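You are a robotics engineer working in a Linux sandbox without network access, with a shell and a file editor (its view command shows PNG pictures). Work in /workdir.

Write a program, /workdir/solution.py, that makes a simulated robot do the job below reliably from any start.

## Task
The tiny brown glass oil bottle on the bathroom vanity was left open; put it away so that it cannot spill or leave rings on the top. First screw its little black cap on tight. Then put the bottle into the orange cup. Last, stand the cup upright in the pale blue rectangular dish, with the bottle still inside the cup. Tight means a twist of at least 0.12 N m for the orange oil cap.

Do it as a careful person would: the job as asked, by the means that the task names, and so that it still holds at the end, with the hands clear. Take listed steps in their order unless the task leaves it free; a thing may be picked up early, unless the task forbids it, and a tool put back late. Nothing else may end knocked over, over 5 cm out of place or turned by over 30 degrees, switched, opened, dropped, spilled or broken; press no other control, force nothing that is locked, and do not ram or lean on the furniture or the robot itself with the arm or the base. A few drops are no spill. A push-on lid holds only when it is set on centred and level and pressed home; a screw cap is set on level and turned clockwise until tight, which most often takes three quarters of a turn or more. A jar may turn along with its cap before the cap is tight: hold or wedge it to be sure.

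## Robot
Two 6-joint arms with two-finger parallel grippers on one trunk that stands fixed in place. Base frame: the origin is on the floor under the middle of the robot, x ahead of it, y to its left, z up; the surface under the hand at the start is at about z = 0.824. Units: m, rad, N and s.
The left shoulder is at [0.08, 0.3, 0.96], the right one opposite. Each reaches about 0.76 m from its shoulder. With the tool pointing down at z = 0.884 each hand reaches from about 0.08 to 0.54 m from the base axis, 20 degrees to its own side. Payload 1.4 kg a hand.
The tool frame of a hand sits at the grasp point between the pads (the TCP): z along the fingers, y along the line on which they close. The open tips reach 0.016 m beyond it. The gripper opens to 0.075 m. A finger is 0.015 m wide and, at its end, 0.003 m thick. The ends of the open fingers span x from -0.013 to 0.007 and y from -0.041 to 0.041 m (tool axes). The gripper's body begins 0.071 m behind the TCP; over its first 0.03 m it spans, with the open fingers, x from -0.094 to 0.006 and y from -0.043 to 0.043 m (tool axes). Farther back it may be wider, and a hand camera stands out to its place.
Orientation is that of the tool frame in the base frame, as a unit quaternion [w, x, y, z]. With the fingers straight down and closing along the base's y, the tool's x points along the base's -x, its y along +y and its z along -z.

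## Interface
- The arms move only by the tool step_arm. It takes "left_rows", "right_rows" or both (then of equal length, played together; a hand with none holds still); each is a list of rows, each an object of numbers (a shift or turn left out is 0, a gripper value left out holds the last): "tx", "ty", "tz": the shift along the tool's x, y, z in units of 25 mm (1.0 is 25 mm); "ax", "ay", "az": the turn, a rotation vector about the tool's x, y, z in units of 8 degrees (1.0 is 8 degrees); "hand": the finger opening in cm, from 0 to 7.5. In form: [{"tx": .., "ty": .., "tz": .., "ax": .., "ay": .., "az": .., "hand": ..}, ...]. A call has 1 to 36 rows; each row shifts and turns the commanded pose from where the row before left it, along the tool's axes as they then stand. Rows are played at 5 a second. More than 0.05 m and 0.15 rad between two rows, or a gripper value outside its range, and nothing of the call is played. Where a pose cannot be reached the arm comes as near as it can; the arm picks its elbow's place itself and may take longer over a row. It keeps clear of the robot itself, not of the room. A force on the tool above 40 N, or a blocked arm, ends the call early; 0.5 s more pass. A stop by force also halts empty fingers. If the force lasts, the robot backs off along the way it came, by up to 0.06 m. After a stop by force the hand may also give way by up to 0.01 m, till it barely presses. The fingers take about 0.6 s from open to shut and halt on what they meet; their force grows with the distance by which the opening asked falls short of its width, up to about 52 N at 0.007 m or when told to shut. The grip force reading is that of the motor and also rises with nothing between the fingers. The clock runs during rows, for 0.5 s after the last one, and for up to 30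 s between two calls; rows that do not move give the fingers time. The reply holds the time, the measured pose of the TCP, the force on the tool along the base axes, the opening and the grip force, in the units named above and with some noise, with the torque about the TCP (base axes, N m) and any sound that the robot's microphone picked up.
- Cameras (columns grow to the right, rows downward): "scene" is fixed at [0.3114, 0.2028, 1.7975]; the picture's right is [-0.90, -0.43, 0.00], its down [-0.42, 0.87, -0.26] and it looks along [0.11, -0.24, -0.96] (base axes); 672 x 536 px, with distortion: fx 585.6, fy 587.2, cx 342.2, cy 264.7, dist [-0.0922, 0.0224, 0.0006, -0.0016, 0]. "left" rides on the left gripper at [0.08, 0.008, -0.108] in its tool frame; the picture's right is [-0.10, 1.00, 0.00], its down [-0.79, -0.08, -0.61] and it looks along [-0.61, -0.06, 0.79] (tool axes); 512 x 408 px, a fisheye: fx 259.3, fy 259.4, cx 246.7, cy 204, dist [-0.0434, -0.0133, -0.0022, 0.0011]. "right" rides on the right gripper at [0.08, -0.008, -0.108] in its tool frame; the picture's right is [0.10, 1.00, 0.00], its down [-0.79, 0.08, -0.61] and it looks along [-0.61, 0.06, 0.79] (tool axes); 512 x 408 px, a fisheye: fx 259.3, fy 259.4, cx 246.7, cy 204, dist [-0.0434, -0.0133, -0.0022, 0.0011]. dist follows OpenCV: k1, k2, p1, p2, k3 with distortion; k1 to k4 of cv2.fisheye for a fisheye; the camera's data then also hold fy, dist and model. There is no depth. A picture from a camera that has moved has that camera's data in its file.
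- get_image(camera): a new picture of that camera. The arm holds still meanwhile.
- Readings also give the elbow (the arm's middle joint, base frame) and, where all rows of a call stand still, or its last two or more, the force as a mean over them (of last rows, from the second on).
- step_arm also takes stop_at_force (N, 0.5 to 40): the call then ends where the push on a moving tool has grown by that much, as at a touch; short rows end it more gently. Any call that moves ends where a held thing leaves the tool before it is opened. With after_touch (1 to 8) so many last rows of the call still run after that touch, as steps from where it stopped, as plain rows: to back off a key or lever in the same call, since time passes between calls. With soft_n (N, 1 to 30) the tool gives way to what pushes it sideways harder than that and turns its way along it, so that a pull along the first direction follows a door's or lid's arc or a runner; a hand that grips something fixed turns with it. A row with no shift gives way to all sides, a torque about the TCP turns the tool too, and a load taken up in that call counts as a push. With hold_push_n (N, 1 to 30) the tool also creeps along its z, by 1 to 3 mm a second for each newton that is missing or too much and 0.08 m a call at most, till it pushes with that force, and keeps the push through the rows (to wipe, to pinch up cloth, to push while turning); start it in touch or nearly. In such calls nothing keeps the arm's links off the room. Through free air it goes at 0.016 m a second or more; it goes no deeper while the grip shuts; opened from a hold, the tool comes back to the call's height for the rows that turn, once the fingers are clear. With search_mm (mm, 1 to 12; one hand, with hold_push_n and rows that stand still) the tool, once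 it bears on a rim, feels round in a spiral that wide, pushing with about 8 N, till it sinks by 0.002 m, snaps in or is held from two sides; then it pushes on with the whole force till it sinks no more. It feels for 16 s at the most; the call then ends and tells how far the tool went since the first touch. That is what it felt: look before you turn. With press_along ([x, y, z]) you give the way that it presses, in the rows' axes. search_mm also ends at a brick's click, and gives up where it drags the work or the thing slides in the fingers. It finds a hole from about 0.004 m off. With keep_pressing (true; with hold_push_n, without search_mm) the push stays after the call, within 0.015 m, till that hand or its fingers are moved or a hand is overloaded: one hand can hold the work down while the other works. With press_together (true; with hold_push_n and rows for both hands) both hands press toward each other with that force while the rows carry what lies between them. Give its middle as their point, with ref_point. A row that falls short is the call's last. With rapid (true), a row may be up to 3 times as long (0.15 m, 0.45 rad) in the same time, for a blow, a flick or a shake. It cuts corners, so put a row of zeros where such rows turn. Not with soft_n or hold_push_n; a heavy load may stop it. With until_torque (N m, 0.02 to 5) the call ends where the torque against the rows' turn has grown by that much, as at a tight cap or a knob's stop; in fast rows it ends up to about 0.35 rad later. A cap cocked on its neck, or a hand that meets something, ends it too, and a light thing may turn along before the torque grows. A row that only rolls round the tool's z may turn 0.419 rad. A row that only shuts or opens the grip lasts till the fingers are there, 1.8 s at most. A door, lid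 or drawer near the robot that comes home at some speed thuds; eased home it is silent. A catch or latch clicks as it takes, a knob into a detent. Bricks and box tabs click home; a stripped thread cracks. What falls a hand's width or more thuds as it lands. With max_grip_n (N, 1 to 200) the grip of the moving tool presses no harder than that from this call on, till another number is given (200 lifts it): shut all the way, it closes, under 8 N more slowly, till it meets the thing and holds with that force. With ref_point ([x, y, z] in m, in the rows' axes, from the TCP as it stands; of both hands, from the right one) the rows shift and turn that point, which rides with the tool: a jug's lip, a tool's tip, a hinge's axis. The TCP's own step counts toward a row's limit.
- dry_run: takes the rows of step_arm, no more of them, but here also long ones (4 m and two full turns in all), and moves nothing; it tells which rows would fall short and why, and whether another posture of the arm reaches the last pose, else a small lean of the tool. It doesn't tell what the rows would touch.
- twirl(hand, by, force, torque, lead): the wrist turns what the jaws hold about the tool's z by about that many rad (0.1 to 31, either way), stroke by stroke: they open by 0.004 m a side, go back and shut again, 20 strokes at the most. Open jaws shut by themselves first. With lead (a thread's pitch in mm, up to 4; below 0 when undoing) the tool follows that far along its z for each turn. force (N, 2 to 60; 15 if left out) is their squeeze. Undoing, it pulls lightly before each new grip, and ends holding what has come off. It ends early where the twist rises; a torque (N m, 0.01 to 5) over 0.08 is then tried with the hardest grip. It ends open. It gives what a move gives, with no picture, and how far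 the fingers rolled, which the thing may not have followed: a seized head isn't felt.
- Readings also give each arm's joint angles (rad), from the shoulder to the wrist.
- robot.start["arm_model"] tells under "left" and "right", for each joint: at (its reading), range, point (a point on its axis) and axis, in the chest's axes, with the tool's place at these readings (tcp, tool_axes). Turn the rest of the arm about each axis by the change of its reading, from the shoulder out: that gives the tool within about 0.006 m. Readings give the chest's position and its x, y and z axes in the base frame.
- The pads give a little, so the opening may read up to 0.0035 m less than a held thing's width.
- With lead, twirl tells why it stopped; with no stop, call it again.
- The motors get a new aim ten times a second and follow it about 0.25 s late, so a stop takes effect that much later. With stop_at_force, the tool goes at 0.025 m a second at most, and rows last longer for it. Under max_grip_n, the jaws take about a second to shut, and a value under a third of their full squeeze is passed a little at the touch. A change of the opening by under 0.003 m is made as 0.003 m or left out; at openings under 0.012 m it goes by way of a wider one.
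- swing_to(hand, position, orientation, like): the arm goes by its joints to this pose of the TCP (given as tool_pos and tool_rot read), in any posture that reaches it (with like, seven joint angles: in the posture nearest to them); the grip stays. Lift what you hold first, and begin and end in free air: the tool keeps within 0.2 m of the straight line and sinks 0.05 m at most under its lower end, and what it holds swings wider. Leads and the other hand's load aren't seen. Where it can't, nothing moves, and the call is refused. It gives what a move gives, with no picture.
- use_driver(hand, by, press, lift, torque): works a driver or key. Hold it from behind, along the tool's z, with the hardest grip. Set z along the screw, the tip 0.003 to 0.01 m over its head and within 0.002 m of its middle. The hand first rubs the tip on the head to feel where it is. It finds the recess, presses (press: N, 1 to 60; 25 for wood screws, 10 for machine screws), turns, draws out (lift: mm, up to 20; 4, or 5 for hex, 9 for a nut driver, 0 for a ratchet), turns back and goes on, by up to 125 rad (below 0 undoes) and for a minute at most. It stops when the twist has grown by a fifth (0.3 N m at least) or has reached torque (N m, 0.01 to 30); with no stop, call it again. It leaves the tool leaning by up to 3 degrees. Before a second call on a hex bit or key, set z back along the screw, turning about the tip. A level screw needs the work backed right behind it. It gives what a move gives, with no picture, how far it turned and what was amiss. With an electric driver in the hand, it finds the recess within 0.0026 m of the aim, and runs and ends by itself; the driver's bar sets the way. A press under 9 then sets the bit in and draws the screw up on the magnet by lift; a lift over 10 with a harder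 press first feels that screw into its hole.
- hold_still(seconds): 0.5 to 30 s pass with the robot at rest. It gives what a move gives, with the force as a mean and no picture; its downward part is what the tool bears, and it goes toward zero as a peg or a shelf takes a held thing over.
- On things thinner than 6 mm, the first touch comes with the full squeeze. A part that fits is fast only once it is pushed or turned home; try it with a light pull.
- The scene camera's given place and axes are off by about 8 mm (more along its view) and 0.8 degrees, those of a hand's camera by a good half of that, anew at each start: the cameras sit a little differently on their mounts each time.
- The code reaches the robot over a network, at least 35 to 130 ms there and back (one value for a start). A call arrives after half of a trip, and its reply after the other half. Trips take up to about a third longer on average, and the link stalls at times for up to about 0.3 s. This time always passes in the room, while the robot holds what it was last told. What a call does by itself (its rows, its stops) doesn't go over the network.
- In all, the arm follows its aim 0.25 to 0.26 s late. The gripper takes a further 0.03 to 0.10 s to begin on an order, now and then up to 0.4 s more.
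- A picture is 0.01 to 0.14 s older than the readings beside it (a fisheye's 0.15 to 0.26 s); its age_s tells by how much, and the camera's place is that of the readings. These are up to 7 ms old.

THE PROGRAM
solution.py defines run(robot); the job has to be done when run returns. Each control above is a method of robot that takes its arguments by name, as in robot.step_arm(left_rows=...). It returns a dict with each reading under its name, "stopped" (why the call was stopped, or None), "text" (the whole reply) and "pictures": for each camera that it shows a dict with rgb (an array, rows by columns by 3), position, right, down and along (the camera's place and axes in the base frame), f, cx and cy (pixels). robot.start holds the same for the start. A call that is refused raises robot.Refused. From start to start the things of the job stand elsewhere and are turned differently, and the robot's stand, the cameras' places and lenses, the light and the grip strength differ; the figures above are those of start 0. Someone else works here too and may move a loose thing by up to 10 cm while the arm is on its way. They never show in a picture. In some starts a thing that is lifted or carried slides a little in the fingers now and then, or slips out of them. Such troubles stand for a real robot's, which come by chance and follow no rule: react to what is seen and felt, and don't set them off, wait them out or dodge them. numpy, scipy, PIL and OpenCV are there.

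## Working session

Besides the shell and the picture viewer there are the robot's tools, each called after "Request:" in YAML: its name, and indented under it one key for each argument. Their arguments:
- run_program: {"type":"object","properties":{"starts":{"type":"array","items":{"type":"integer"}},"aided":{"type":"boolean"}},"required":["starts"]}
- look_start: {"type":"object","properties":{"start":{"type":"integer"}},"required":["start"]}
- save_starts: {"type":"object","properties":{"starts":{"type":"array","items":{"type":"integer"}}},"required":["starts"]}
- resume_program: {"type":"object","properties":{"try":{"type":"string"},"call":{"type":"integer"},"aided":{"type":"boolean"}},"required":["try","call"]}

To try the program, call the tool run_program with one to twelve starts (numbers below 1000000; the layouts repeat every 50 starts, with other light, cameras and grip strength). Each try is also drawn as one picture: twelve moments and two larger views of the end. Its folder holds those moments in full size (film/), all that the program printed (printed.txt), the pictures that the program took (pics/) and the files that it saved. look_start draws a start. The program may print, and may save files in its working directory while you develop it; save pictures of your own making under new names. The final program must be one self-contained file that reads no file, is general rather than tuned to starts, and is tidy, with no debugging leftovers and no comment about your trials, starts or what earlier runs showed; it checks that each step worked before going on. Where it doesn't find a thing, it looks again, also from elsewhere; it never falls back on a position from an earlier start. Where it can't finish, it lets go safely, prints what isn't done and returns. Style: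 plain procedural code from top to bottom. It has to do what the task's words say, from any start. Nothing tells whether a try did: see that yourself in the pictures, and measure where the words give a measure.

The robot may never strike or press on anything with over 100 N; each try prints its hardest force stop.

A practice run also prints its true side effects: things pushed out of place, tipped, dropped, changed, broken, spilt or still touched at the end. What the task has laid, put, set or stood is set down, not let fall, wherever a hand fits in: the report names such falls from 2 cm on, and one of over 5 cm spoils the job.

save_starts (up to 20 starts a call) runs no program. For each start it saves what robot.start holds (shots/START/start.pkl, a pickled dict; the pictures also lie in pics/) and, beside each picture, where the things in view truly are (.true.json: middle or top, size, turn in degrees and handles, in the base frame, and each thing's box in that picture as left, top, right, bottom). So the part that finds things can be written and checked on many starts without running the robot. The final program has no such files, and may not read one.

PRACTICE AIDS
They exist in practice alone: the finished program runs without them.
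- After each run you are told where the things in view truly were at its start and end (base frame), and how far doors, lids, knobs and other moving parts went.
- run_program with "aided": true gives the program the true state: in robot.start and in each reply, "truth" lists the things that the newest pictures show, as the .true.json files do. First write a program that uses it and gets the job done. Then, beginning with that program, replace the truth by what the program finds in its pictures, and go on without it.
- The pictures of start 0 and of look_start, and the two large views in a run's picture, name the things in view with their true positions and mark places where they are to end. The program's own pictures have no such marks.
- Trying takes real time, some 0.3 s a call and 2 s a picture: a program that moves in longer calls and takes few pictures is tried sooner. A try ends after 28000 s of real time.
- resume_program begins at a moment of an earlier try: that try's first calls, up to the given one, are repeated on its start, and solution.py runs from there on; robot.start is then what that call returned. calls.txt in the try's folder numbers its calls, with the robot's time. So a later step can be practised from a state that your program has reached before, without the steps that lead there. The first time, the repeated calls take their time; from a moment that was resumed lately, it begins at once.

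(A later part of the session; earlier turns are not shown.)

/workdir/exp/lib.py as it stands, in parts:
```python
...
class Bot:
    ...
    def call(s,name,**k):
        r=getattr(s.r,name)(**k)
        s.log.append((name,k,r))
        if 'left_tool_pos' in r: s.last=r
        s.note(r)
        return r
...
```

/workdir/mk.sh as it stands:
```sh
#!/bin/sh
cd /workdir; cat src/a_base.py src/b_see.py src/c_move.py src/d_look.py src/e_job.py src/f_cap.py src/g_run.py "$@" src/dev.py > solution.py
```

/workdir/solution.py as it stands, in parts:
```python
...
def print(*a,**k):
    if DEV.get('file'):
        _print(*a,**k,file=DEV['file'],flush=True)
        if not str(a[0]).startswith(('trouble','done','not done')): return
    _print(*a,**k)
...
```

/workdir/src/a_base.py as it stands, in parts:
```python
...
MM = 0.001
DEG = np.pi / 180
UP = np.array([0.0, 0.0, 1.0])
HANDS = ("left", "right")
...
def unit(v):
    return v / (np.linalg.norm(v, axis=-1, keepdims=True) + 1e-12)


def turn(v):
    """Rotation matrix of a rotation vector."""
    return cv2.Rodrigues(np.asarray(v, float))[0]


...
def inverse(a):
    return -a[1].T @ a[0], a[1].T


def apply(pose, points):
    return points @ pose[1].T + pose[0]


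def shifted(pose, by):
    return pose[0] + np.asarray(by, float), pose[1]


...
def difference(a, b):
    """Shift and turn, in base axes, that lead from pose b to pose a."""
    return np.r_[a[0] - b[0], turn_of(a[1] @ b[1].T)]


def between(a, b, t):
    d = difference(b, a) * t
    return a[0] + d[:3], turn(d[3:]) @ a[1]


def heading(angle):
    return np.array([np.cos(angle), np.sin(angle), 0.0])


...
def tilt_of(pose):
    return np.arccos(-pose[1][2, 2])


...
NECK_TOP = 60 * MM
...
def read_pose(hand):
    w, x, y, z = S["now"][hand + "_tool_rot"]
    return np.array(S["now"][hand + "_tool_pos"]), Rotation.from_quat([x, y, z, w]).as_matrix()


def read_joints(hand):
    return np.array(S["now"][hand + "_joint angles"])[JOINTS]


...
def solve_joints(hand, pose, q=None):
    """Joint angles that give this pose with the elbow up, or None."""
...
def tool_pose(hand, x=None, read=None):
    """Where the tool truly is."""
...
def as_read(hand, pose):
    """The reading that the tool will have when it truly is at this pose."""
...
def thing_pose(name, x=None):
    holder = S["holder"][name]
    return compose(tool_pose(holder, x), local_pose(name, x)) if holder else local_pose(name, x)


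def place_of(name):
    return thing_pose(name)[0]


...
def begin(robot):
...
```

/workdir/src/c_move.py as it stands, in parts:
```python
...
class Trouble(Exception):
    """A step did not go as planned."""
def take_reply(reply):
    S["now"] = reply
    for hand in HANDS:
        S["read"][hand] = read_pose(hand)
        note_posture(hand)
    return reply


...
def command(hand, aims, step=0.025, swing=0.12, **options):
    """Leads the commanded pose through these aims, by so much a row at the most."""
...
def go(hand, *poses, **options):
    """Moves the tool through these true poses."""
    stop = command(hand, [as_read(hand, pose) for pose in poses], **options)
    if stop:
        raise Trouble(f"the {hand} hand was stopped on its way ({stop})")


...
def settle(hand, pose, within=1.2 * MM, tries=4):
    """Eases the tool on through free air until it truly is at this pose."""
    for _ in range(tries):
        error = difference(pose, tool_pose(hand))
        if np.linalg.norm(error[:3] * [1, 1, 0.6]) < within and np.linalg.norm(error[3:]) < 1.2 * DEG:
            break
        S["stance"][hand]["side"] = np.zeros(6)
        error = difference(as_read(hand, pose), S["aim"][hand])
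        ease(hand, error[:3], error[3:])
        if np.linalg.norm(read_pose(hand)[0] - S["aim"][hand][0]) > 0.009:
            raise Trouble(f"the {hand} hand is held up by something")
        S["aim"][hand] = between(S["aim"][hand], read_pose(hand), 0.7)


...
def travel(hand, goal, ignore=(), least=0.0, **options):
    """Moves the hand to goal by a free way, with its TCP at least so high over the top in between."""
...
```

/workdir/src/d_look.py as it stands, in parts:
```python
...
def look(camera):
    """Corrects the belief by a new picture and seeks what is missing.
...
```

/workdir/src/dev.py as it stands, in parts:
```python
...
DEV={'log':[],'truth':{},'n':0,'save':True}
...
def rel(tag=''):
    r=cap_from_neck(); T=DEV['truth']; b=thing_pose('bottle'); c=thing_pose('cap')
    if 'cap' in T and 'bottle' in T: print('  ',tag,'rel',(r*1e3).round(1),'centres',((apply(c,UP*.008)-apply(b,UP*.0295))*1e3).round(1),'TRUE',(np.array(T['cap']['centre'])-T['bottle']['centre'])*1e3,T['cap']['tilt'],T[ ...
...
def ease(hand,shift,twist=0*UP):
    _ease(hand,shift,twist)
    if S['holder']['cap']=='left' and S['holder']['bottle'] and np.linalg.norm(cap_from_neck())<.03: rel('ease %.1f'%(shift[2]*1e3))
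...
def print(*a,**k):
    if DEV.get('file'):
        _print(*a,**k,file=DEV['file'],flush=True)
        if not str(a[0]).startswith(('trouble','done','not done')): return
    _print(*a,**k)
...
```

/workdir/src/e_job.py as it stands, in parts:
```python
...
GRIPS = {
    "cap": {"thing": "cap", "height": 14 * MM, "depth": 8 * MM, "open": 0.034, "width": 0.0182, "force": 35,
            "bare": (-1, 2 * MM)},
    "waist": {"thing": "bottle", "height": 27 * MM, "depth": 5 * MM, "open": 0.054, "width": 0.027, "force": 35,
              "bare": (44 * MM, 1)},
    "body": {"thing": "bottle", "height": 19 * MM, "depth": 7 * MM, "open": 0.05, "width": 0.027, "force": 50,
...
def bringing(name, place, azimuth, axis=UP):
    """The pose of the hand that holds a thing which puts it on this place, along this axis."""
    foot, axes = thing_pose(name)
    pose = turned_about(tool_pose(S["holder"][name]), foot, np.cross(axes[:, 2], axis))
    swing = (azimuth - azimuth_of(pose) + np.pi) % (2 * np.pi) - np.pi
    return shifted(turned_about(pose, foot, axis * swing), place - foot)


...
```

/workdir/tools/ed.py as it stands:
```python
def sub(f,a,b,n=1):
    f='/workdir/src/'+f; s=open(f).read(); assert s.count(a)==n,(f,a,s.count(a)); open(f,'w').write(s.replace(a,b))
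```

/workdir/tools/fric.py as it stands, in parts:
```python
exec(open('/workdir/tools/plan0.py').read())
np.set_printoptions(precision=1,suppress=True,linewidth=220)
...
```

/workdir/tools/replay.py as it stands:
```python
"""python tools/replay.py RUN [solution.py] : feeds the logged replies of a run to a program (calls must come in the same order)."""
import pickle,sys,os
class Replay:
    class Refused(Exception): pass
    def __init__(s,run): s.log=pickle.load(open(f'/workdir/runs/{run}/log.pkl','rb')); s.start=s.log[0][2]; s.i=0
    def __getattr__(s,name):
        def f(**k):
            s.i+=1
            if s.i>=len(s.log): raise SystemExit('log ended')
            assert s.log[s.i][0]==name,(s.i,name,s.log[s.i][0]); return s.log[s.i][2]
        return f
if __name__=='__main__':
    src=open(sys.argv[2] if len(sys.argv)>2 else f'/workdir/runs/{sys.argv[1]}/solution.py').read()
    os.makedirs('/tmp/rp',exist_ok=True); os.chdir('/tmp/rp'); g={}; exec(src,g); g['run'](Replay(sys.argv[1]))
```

View /tmp/m.png

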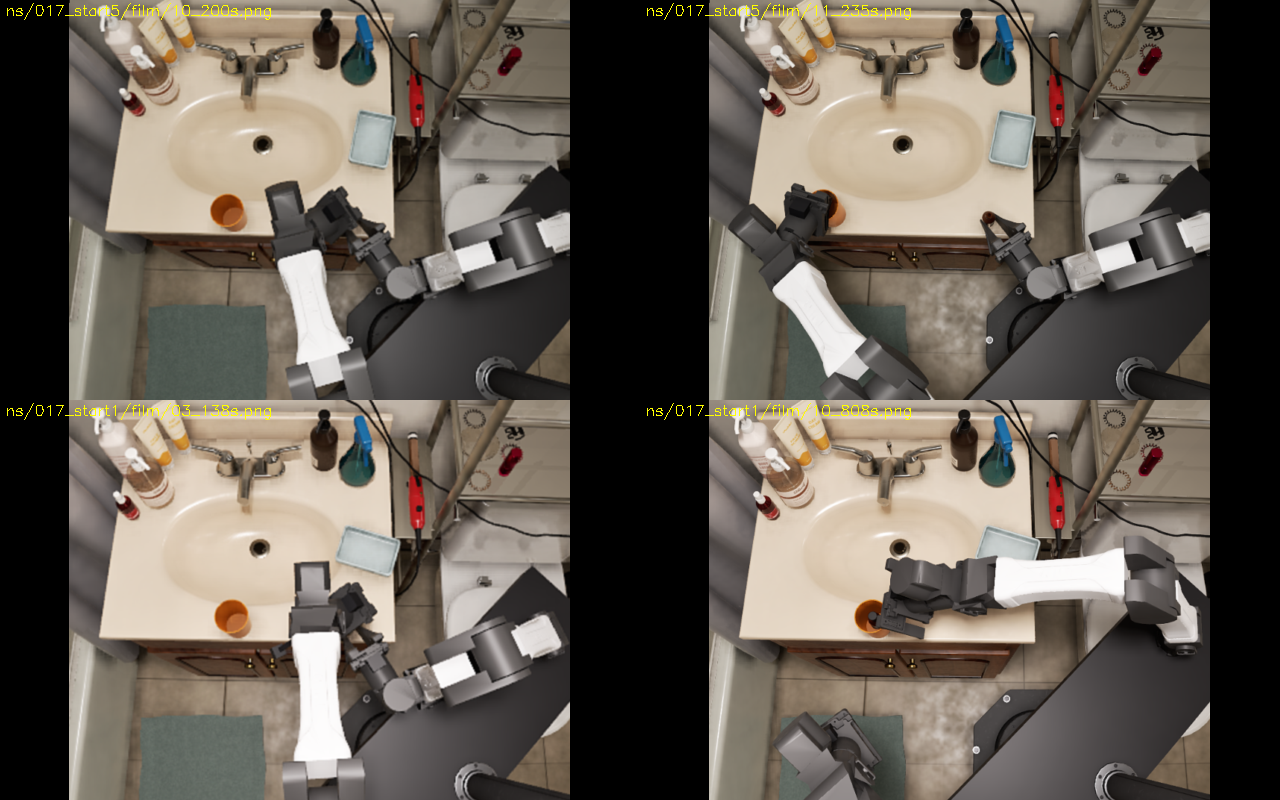

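```bash
cd /workdir && cat > tools/state.py <<'E'
"""load(run, call): replays a run with its own program up to the given call; gives the program's globals. hook(g,i) is called before each call."""
import pickle,sys,os,io,contextlib
sys.path.insert(0,'/workdir/tools')
from replay import Replay
class Stop(BaseException): pass
def load(run,call=None,hook=None,at=None,quiet=True,src=None):
    src=src or open(f'/workdir/runs/{run}/solution.py').read()
    os.makedirs('/tmp/rp',exist_ok=True); os.chdir('/tmp/rp'); g={}; exec(src,g); g['DEV']['save']=False
    if quiet: g['print']=lambda *a,**k:None
    r=Replay(run); g['R']=r
    class W:
        Refused=Replay.Refused; start=r.start
        def __getattr__(s,name):
            def f(**k):
                if hook: hook(g,r.i+1,name,k)
                if call is not None and r.i>=call: raise Stop
                return getattr(r,name)(**k)
            return f
    if at:
        f0=g[at[0]]; n=[0]
        def stop(*a,**k):
            n[0]+=1
            if n[0]==at[1]: g['ARGS']=a; raise Stop
            return f0(*a,**k)
        g[at[0]]=stop
    try: g['_run'](g['_Rec'](W()))
    except (Stop,SystemExit): pass
    except Exception as e: print('ended',repr(e))
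    if at: g[at[0]]=f0
    return g
def dump(g,path):
    S=dict(g['S']); S.pop('robot'); S['rays']={}
    S['grip']={h:[n for n in g['GRIPS'] if g['GRIPS'][n] is v][0] for h,v in S['grip'].items()}
    pickle.dump((S,g.get('ARGS'),g['R'].i),open(path,'wb')); print(path,'call',g['R'].i)
E
cat > /tmp/t3.py <<'E'
import sys; sys.path.insert(0,'/workdir/tools')
from state import *
import numpy as np
def hook(g,i,name,k):
    S=g['S']
    if i in (27,28,41,42,48,51,52,321,322,323) and name!='dry_run':
        print(i,'lag',(g['difference'](S['aim']['right'],g['read_pose']('right'))[:3]*1e3).round(1),'pts',(S['stance']['right']['points'][2:6]*1e3).round().tolist())
g=load('017_start1',323,hook)
for run in ('017_start0','017_start5','016_start12','017_start2'):
    g=load(run,at=('seat_cap',1)); print(run,(g['S']['stance']['right']['points'][2:6]*1e3).round().tolist()); dump(g,f'/workdir/exp/{run}.pkl')
def hook(g,i,name,k):
    S=g['S']
    if i in (100,102,103,104,105): print(i,'aim',S['aim']['left'][0]*1e3,g['azimuth_of'](S['aim']['left'])*57.3,g['tilt_of'](S['aim']['left'])*57.3,'cl',g['clearance']('left',g['tool_pose']('left'),.018),len(k.get('left_rows',[])),g['tool_pose']('left')[0]*1e3)
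g=load('017_start5',106,hook)
E
time python3 /tmp/t3.py
```

```text
27 lag [ 0.8  0.9 -2.7] pts [[133.0, -123.0, 1161.0], [157.0, -65.0, 916.0], [188.0, 9.0, 940.0], [219.0, -7.0, 900.0]]
28 lag [ 0.3  3.3 -2.6] pts [[134.0, -123.0, 1160.0], [158.0, -66.0, 916.0], [189.0, 8.0, 940.0], [220.0, -8.0, 900.0]]
41 lag [-0.7 -3.3  5.7] pts [[127.0, -137.0, 1173.0], [157.0, -63.0, 934.0], [187.0, 10.0, 963.0], [219.0, -4.0, 923.0]]
42 lag [-0.9 -4.5  8.4] pts [[127.0, -136.0, 1172.0], [158.0, -60.0, 933.0], [188.0, 13.0, 960.0], [220.0, -1.0, 920.0]]
48 lag [-1.1 -1.3 10.4] pts [[113.0, -173.0, 1196.0], [158.0, -65.0, 972.0], [189.0, 9.0, 998.0], [220.0, -6.0, 958.0]]
51 lag [-1.  -3.9  5.3] pts [[126.0, -139.0, 1174.0], [158.0, -61.0, 936.0], [188.0, 12.0, 963.0], [220.0, -2.0, 923.0]]
52 lag [-1.5 -5.2  6.1] pts [[127.0, -137.0, 1172.0], [158.0, -61.0, 934.0], [188.0, 12.0, 963.0], [220.0, -2.0, 923.0]]
321 lag [ 13.   33.3 -16.6] pts [[188.0, -187.0, 1176.0], [373.0, -23.0, 1128.0], [433.0, 30.0, 1104.0], [432.0, 28.0, 1051.0]]
322 lag [-3.1  9.5 -7.7] pts [[203.0, -171.0, 1159.0], [388.0, -6.0, 1114.0], [448.0, 48.0, 1091.0], [448.0, 47.0, 1038.0]]
323 lag [-3.8  9.8 -0.8] pts [[206.0, -170.0, 1157.0], [390.0, -5.0, 1108.0], [450.0, 49.0, 1085.0], [449.0, 47.0, 1032.0]]
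017_start0 [[142.0, -118.0, 1153.0], [176.0, -40.0, 916.0], [208.0, 32.0, 944.0], [240.0, 17.0, 904.0]]
/workdir/exp/017_start0.pkl call 69
017_start5 [[159.0, -119.0, 1147.0], [194.0, -56.0, 906.0], [231.0, 13.0, 936.0], [264.0, 4.0, 895.0]]
/workdir/exp/017_start5.pkl call 67
016_start12 [[150.0, -116.0, 1149.0], [185.0, -45.0, 909.0], [219.0, 25.0, 940.0], [252.0, 17.0, 899.0]]
/workdir/exp/016_start12.pkl call 45
017_start2 [[192.0, -114.0, 1123.0], [265.0, -13.0, 904.0], [308.0, 48.0, 942.0], [343.0, 52.0, 903.0]]
/workdir/exp/017_start2.pkl call 69
100 aim [384.38   0.15 938.39] -96.54821027384551 53.85877287078489 cl 0.009000048084973733 2 [384.96  -2.56 913.  ]
102 aim [639.93 207.94 945.49] -59.20291177120481 56.483196275295775 cl 0.008121107222251716 30 [377.92   7.28 917.75]
103 aim [639.93 207.94 945.49] -59.20291177120481 56.483196275295775 cl 0.03810328838818829 0 [629.98 213.81 935.68]
104 aim [639.47 214.5  852.13] -58.72205701160575 54.997096556715036 cl 0.004038058010352799 16 [629.4  213.54 935.54]
105 aim [638.96 212.21 850.17] -59.02747416332276 55.10804161917829 cl -0.027853189535816544 14 [645.36 213.62 902.64]
ended Trouble('the left hand is held up by something')
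real	1m28.957s
user	1m52.240s
sys	0m1.339s
```

```bash
cd /workdir
cat > tools/fric2.py <<'E'
import pickle,sys,glob,numpy as np
exec(''.join(open('/workdir/src/'+f).read() for f in ('a_base.py','b_see.py')))
np.set_printoptions(precision=0,suppress=True,linewidth=220)
class R: pass
def lags(run):
    L=pickle.load(open(run+'/log.pkl','rb')); r=R(); r.start=L[0][2]; begin(r)
    aim={h:read_pose(h) for h in HANDS}; out={h:[] for h in HANDS}
    for i,(name,k,rep) in enumerate(L):
        if name!='step_arm': continue
        before={h:read_joints(h) for h in HANDS}; S['now']=rep
        for h in HANDS:
            rows=k.get(h+'_rows')
            if not rows: continue
            for w in rows:
                p,M=aim[h]; aim[h]=p+M@np.array([w.get(a,0) for a in('tx','ty','tz')])*.025, M@turn(np.array([w.get(a,0) for a in('ax','ay','az')])*8*DEG)
            if rep['stopped'] or 'out of reach' in rep['text']: aim[h]=read_pose(h); continue
            if 'hand' in rows[0] or not rows[0]: continue
            q=read_joints(h); qa=solve_joints(h,aim[h],q); qr=solve_joints(h,read_pose(h),q)
            if qa is None or qr is None: continue
            tx=np.array([w['tx'] for w in rows]); kind=len(rows)>=14 and (np.diff(np.sign(np.diff(tx)))!=0).sum()>8
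            out[h].append((i,kind,qa-qr,q-before[h]))
    return out
if __name__=='__main__':
  for run in sys.argv[1:]:
    out=lags(run)
    for h in HANDS:
        pl=[(l,m) for i,k,l,m in out[h] if not k]; l=np.array([a for a,b in pl]); m=np.array([b for a,b in pl])
        pos=[np.median(l[m[:,j]>.03,j]) for j in range(6)]; neg=[np.median(l[m[:,j]<-.03,j]) for j in range(6)]
        e=np.array([l for i,k,l,m in out[h] if k][:8])
        print(run[5:],h[0],'half band',(np.array(pos)-neg)*500,'bias',(np.array(pos)+neg)*500,'after ease mean',e.mean(0)*1e3,'sd',e.std(0)*1e3)
E
python3 tools/fric2.py runs/016* runs/017* 2>&1 | grep -v Warn
```

```text
016_start12 l half band [ 4. 10.  8.  4.  6.  4.] bias [ 3. -3.  0. -2. -2.  1.] after ease mean [ 0. -2.  4. -1.  0. -0.] sd [1. 4. 4. 3. 2. 1.]
016_start12 r half band [6. 8. 7. 3. 8. 6.] bias [ -0.   6. -11.  -8.  -7. -15.] after ease mean [  4.   5. -14. -11. -13. -11.] sd [ 4.  7. 10.  8.  8.  3.]
017_start0 l half band [3. 6. 4. 6. 7. 7.] bias [ -1.  -9.  12.  -4. -11.  -4.] after ease mean [-0.  2. -2.  3. -2. -2.] sd [1. 5. 3. 5. 3. 3.]
017_start0 r half band [5. 9. 8. 5. 6. 2.] bias [-2.  5. -4. -1. -2. -6.] after ease mean [-2. -2. -7. 12. -1.  8.] sd [ 1.  4.  3. 17.  1. 10.]
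017_start1 l half band [ 1. 10.  3.  5.  5.  7.] bias [ 2. -6. -3.  6.  2.  4.] after ease mean [-1.  2. -9.  7. -4. -2.] sd [1. 2. 3. 3. 1. 2.]
017_start1 r half band [-11.   0.  14.   8.  -8. -10.] bias [ 20.  17. -25.  25.   8.  -7.] after ease mean [ -0. -17.   4.  27.   2.  13.] sd [ 2. 35. 16. 36.  4. 12.]
017_start2 l half band [ 3. 12.  5.  8.  5.  3.] bias [ 1. -0.  2. -5.  1. -1.] after ease mean [ 1. -1. -2. -4.  1. -0.] sd [1. 3. 3. 5. 1. 1.]
017_start2 r half band [ 5. 11.  4.  5.  8. -0.] bias [ -0.   0. -10.   4.   2.  -6.] after ease mean [-0. -6. -1. -1.  0.  1.] sd [0. 1. 1. 5. 1. 4.]
017_start3 l half band [ 3. 11. 10.  7.  6.  4.] bias [ 2. -2. -2. -1. -0.  1.] after ease mean [ 0. -5.  2. -3.  1.  2.] sd [1. 4. 6. 3. 2. 3.]
017_start3 r half band [ 3. 10.  7.  4.  1.  1.] bias [ -1.   3. -10.  -3.  -4.  -8.] after ease mean [ 0. -2. -1. -0.  2.  2.] sd [2. 2. 2. 5. 2. 2.]
017_start4 l half band [1. 9. 2. 7. 6. 6.] bias [ 2.  5. -9.  4. -0. -0.] after ease mean [-1. -0. -4.  5. -0. -1.] sd [1. 6. 5. 3. 1. 2.]
017_start4 r half band [ 3. 12. 10.  7.  2. -0.] bias [ 1.  3. -4. -3. -2. -4.] after ease mean [ 1. -3. -2. -2.  1.  2.] sd [1. 3. 7. 6. 2. 1.]
017_start5 l half band [ 4. 11.  7.  6.  7.  5.] bias [-1.  2.  2. -1. -1. -0.] after ease mean [-0. -2.  5. -0.  2.  2.] sd [1. 4. 3. 7. 4. 2.]
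017_start5 r half band [ 6.  8.  6.  5.  6. -0.] bias [ 0.  3. -3. -5. -4. -6.] after ease mean [ 1.  1. -1. -2.  0. -2.] sd [1. 2. 1. 5. 2. 4.]
```

```bash
cd /workdir && cat > exp/resume.py <<'E'
def restore(robot):
    import glob,pickle
    best=None
    for f in glob.glob('/workdir/exp/*.pkl'):
        s,args,call=pickle.load(open(f,'rb'))
        d=sum(np.abs(np.array(s['now'][h+'_joint angles'])-robot.start[h+'_joint angles']).sum() for h in HANDS)
        if best is None or d<best[0]: best=d,f,s,args
    print('restored',best[:2]); S.clear(); S.update(best[2]); S['robot']=robot; S['grip']={h:GRIPS[n] for h,n in S['grip'].items()}
    take_reply(robot.start); return best[3]
E
cat > exp/x7.py <<'E'
def mouth_height():
    return apply(inverse(thing_pose("bottle")), place_of("cap"))[2] - NECK_TOP
def run(robot):
    azimuth,=restore(robot)
    def at(forward,up,lean,sign,err):
        b=thing_pose('bottle'); ahead=sign*heading(azimuth); side=np.cross(UP,ahead)
        return bringing('cap',apply(b,UP*NECK_TOP)+(ahead*(forward+err[0])+side*err[1]+UP*up)*MM,azimuth,unit(b[1][:,2]-ahead*np.tan(lean*DEG)))
    travel("left", at(0,35,0,1,(0,0)), least=0.11, step=0.018); look('left'); rel('arrived')
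    print('tilt',tilt_of(tool_pose('left'))/DEG)
    for sign in (1,-1):
      if sign==1 and tilt_of(tool_pose('left'))>47*DEG: continue
      for err in ((0,0),(2.5,0),(-2.5,0),(0,2.5),(0,-2.5)):
        print('TRIAL',sign,err)
        P=[at(*v,sign,err) for v in ((-3.5,7,15),(-3.5,-4,15),(3,-6,15),(3,-8,0),(0,-9,0))]
        go('left',shifted(P[0],UP*.006),step=.006,swing=.06); settle('left',P[0],1.2*MM,3)
        for a,b in zip(P,P[1:]):
            d=difference(as_read('left',b),as_read('left',a))
            if np.linalg.norm(d[3:])>.1:
                s=S['aim']['left']; command('left',[(s[0]+d[:3],turn(d[3:])@s[1])],swing=.03); rel('level'); d=d*0
            ease('left',d[:3],d[3:])
        print('RESULT',sign,err,round(mouth_height()*1e3,1),'true',round((DEV['truth']['cap']['centre'][2]-DEV['truth']['bottle']['centre'][2])*1e3),'bottle tilt',DEV['truth']['bottle']['tilt'])
        ease('left',UP*.02)
E
python3 - <<'E'
exec(open('/workdir/tools/ed.py').read())
sub('c_move.py','''    for _ in range(tries):
        error = difference(pose, tool_pose(hand))
''','''    pushed = np.zeros(3)
    for _ in range(tries):
        error = difference(pose, tool_pose(hand))
''')
sub('c_move.py','''        if np.linalg.norm(read_pose(hand)[0] - S["aim"][hand][0]) > 0.009:
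            raise Trouble(f"the {hand} hand is held up by something")
        S["aim"][hand] = between(S["aim"][hand], read_pose(hand), 0.7)
''','''        pushed += S["aim"][hand][0] - read_pose(hand)[0]
        if np.linalg.norm(pushed) > 0.022:
            raise Trouble(f"the {hand} hand is held up by something")
        S["aim"][hand] = between(S["aim"][hand], read_pose(hand), 0.7)
''')
sub('dev.py',"('trouble','done','not done')","('trouble','done','not done','RESULT','restored')")
E
./mk.sh exp/resume.py exp/x7.py
```

```text
(no output)
```

Request:
resume_program:
  try: "017_start0"
  call: 69
  aided: true

```text
start 0: the program ran to its end; ended at 391 s after 89 calls; force stops 0; side effects: orange oil is still touched; orange oil/cap is still touched; picture: runs/018_start0/film.png
truly, at the start (base frame, m): orange oil bottle middle [0.431, -0.066, 0.858], turned -34.0 degrees; orange cup middle [0.508, 0.092, 0.872], turned -11.0 degrees; soap dish middle [0.441, -0.208, 0.839], turned -143.0 degrees; curling iron switch middle [0.429, -0.347, 0.866], slid to 0.0 (shut 0.0, open 0.012); curling iron middle [0.473, -0.391, 0.843], turned -45.0 degrees; water spray trigger middle [0.572, -0.31, 0.96], turned to -0.0 degrees (shut 0.0, open 22.0); hair dryer cord middle [0.397, -0.437, 0.927]; curling iron cord middle [0.489, -0.341, 0.719]; curling iron clamp middle [0.506, -0.424, 0.861], turned to -0.0 degrees (shut 0.0, open 20.0); water spray bottle middle [0.601, -0.327, 0.917], turned -120.0 degrees; orange oil cap middle [0.608, 0.17, 0.837], turned -45.0 degrees; glass ring dish middle [0.417, -0.481, 0.985], turned -45.0 degrees; fuchsia lipstick middle [0.343, -0.484, 0.995], turned -45.0 degrees; fuchsia lipstick cap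 middle [0.343, -0.484, 1.02], turned -45.0 degrees; beard wash bottle middle [0.681, -0.295, 0.899], turned -155.0 degrees; beard wash pump middle [0.678, -0.288, 0.997], slid to -0.0 (shut 0.0, open 0.014)
truly, at the end (base frame, m): orange oil bottle middle [0.39, -0.02, 0.859], turned -35.0 degrees; orange cup middle [0.508, 0.092, 0.872], turned -11.0 degrees; soap dish middle [0.441, -0.208, 0.839], turned -143.0 degrees; orange oil cap middle [0.39, -0.023, 0.903], turned -127.0 degrees; sink stopper middle [0.668, -0.057, 0.711], slid to 0.0 (shut 0.0, open 0.006); curling iron switch middle [0.429, -0.347, 0.866], slid to 0.0 (shut 0.0, open 0.012); water spray trigger middle [0.572, -0.31, 0.96], turned to -0.0 degrees (shut 0.0, open 22.0); curling iron cord middle [0.489, -0.341, 0.719]; water spray bottle middle [0.601, -0.327, 0.917], turned -120.0 degrees; curling iron middle [0.473, -0.391, 0.843], turned -45.0 degrees; cold sink handle middle [0.74, -0.198, 0.888], turned to 0.0 degrees (shut 0.0, open 70.0); beard wash pump middle [0.678, -0.288, 0.997], slid to -0.0 (shut 0.0, open 0.014); beard wash bottle middle [0.681, -0.295, 0.899], turned -155.0 degrees; coil hair tie middle [0.366, -0.429, 0.974], turned 35.0 degrees; hair dryer cord middle [0.397, -0.437, 0.927]; curling iron clamp middle [0.506, -0.424, 0.861], turned to -0.0 degrees (shut 0.0, open 20.0)
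truly, parts that move: curling iron switch slides from 0 (shut) to 12 (open) mm: 0 at the start, 0 to 0 on the way, 0 at the end; water spray trigger turns from 0 (shut) to 22 (open) degrees: -0 at the start, -0 to -0 on the way, -0 at the end; curling iron clamp turns from 0 (shut) to 20 (open) degrees: -0 at the start, -0 to -0 on the way, -0 at the end; beard wash pump slides from 0 (shut) to 14 (open) mm: -0 at the start, -0 to -0 on the way, -0 at the end; sink stopper slides from 0 (shut) to 6 (open) mm: 0 at the start, 0 to 0 on the way, 0 at the end; cold sink handle turns from 0 (shut) to 70 (open) degrees: 0 at the start, 0 to 0 on the way, 0 at the end; pop-up drain rod slides from 0 (shut) to 20 (open) mm: -0 at the start, -0 to -0 on the way, -0 at the end; face mist spray button slides from 0 (shut) to 5 (open) mm: -0 at the start, -0 to -0 on the way, -0 at the end
restored (np.float64(0.0), '/workdir/exp/017_start0.pkl')
RESULT 1 (0, 0) 1.1 true 37 bottle tilt 0
RESULT 1 (2.5, 0) -4.3 true 31 bottle tilt 1
RESULT 1 (-2.5, 0) -3.9 true 31 bottle tilt 1
RESULT 1 (0, 2.5) 1.6 true 37 bottle tilt 1
RESULT 1 (0, -2.5) -2.7 true 32 bottle tilt 0
RESULT -1 (0, 0) 1.9 true 37 bottle tilt 0
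RESULT -1 (2.5, 0) -2.9 true 31 bottle tilt 0
RESULT -1 (-2.5, 0) 2.9 true 38 bottle tilt 1
RESULT -1 (0, 2.5) 2.5 true 38 bottle tilt 1
RESULT -1 (0, -2.5) 2.9 true 37 bottle tilt 1
```

```bash
cd /workdir && ls runs | tail -20 && wc -l src/*.py && cat exp/x7.py && cat exp/resume.py
```

```text
004_start12
005_start12
006_start12
007_start12
008_start12
009_start12
010_start12
011_start12
012_start12
013_start12
014_start12
015_start12
016_start12
017_start0
017_start1
017_start2
017_start3
017_start4
017_start5
018_start0
  369 src/a_base.py
  424 src/b_see.py
  178 src/c_move.py
   87 src/d_look.py
   83 src/dev.py
  209 src/e_job.py
  161 src/f_cap.py
  126 src/g_run.py
 1637 total
def mouth_height():
    return apply(inverse(thing_pose("bottle")), place_of("cap"))[2] - NECK_TOP
def run(robot):
    azimuth,=restore(robot)
    def at(forward,up,lean,sign,err):
        b=thing_pose('bottle'); ahead=sign*heading(azimuth); side=np.cross(UP,ahead)
        return bringing('cap',apply(b,UP*NECK_TOP)+(ahead*(forward+err[0])+side*err[1]+UP*up)*MM,azimuth,unit(b[1][:,2]-ahead*np.tan(lean*DEG)))
    travel("left", at(0,35,0,1,(0,0)), least=0.11, step=0.018); look('left'); rel('arrived')
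    print('tilt',tilt_of(tool_pose('left'))/DEG)
    for sign in (1,-1):
      if sign==1 and tilt_of(tool_pose('left'))>47*DEG: continue
      for err in ((0,0),(2.5,0),(-2.5,0),(0,2.5),(0,-2.5)):
        print('TRIAL',sign,err)
        P=[at(*v,sign,err) for v in ((-3.5,7,15),(-3.5,-4,15),(3,-6,15),(3,-8,0),(0,-9,0))]
        go('left',shifted(P[0],UP*.006),step=.006,swing=.06); settle('left',P[0],1.2*MM,3)
        for a,b in zip(P,P[1:]):
            d=difference(as_read('left',b),as_read('left',a))
            if np.linalg.norm(d[3:])>.1:
                s=S['aim']['left']; command('left',[(s[0]+d[:3],turn(d[3:])@s[1])],swing=.03); rel('level'); d=d*0
            ease('left',d[:3],d[3:])
        print('RESULT',sign,err,round(mouth_height()*1e3,1),'true',round((DEV['truth']['cap']['centre'][2]-DEV['truth']['bottle']['centre'][2])*1e3),'bottle tilt',DEV['truth']['bottle']['tilt'])
        ease('left',UP*.02)
def restore(robot):
    import glob,pickle
    best=None
    for f in glob.glob('/workdir/exp/*.pkl'):
        s,args,call=pickle.load(open(f,'rb'))
        d=sum(np.abs(np.array(s['now'][h+'_joint angles'])-robot.start[h+'_joint angles']).sum() for h in HANDS)
        if best is None or d<best[0]: best=d,f,s,args
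    print('restored',best[:2]); S.clear(); S.update(best[2]); S['robot']=robot; S['grip']={h:GRIPS[n] for h,n in S['grip'].items()}
    take_reply(robot.start); return best[3]
```

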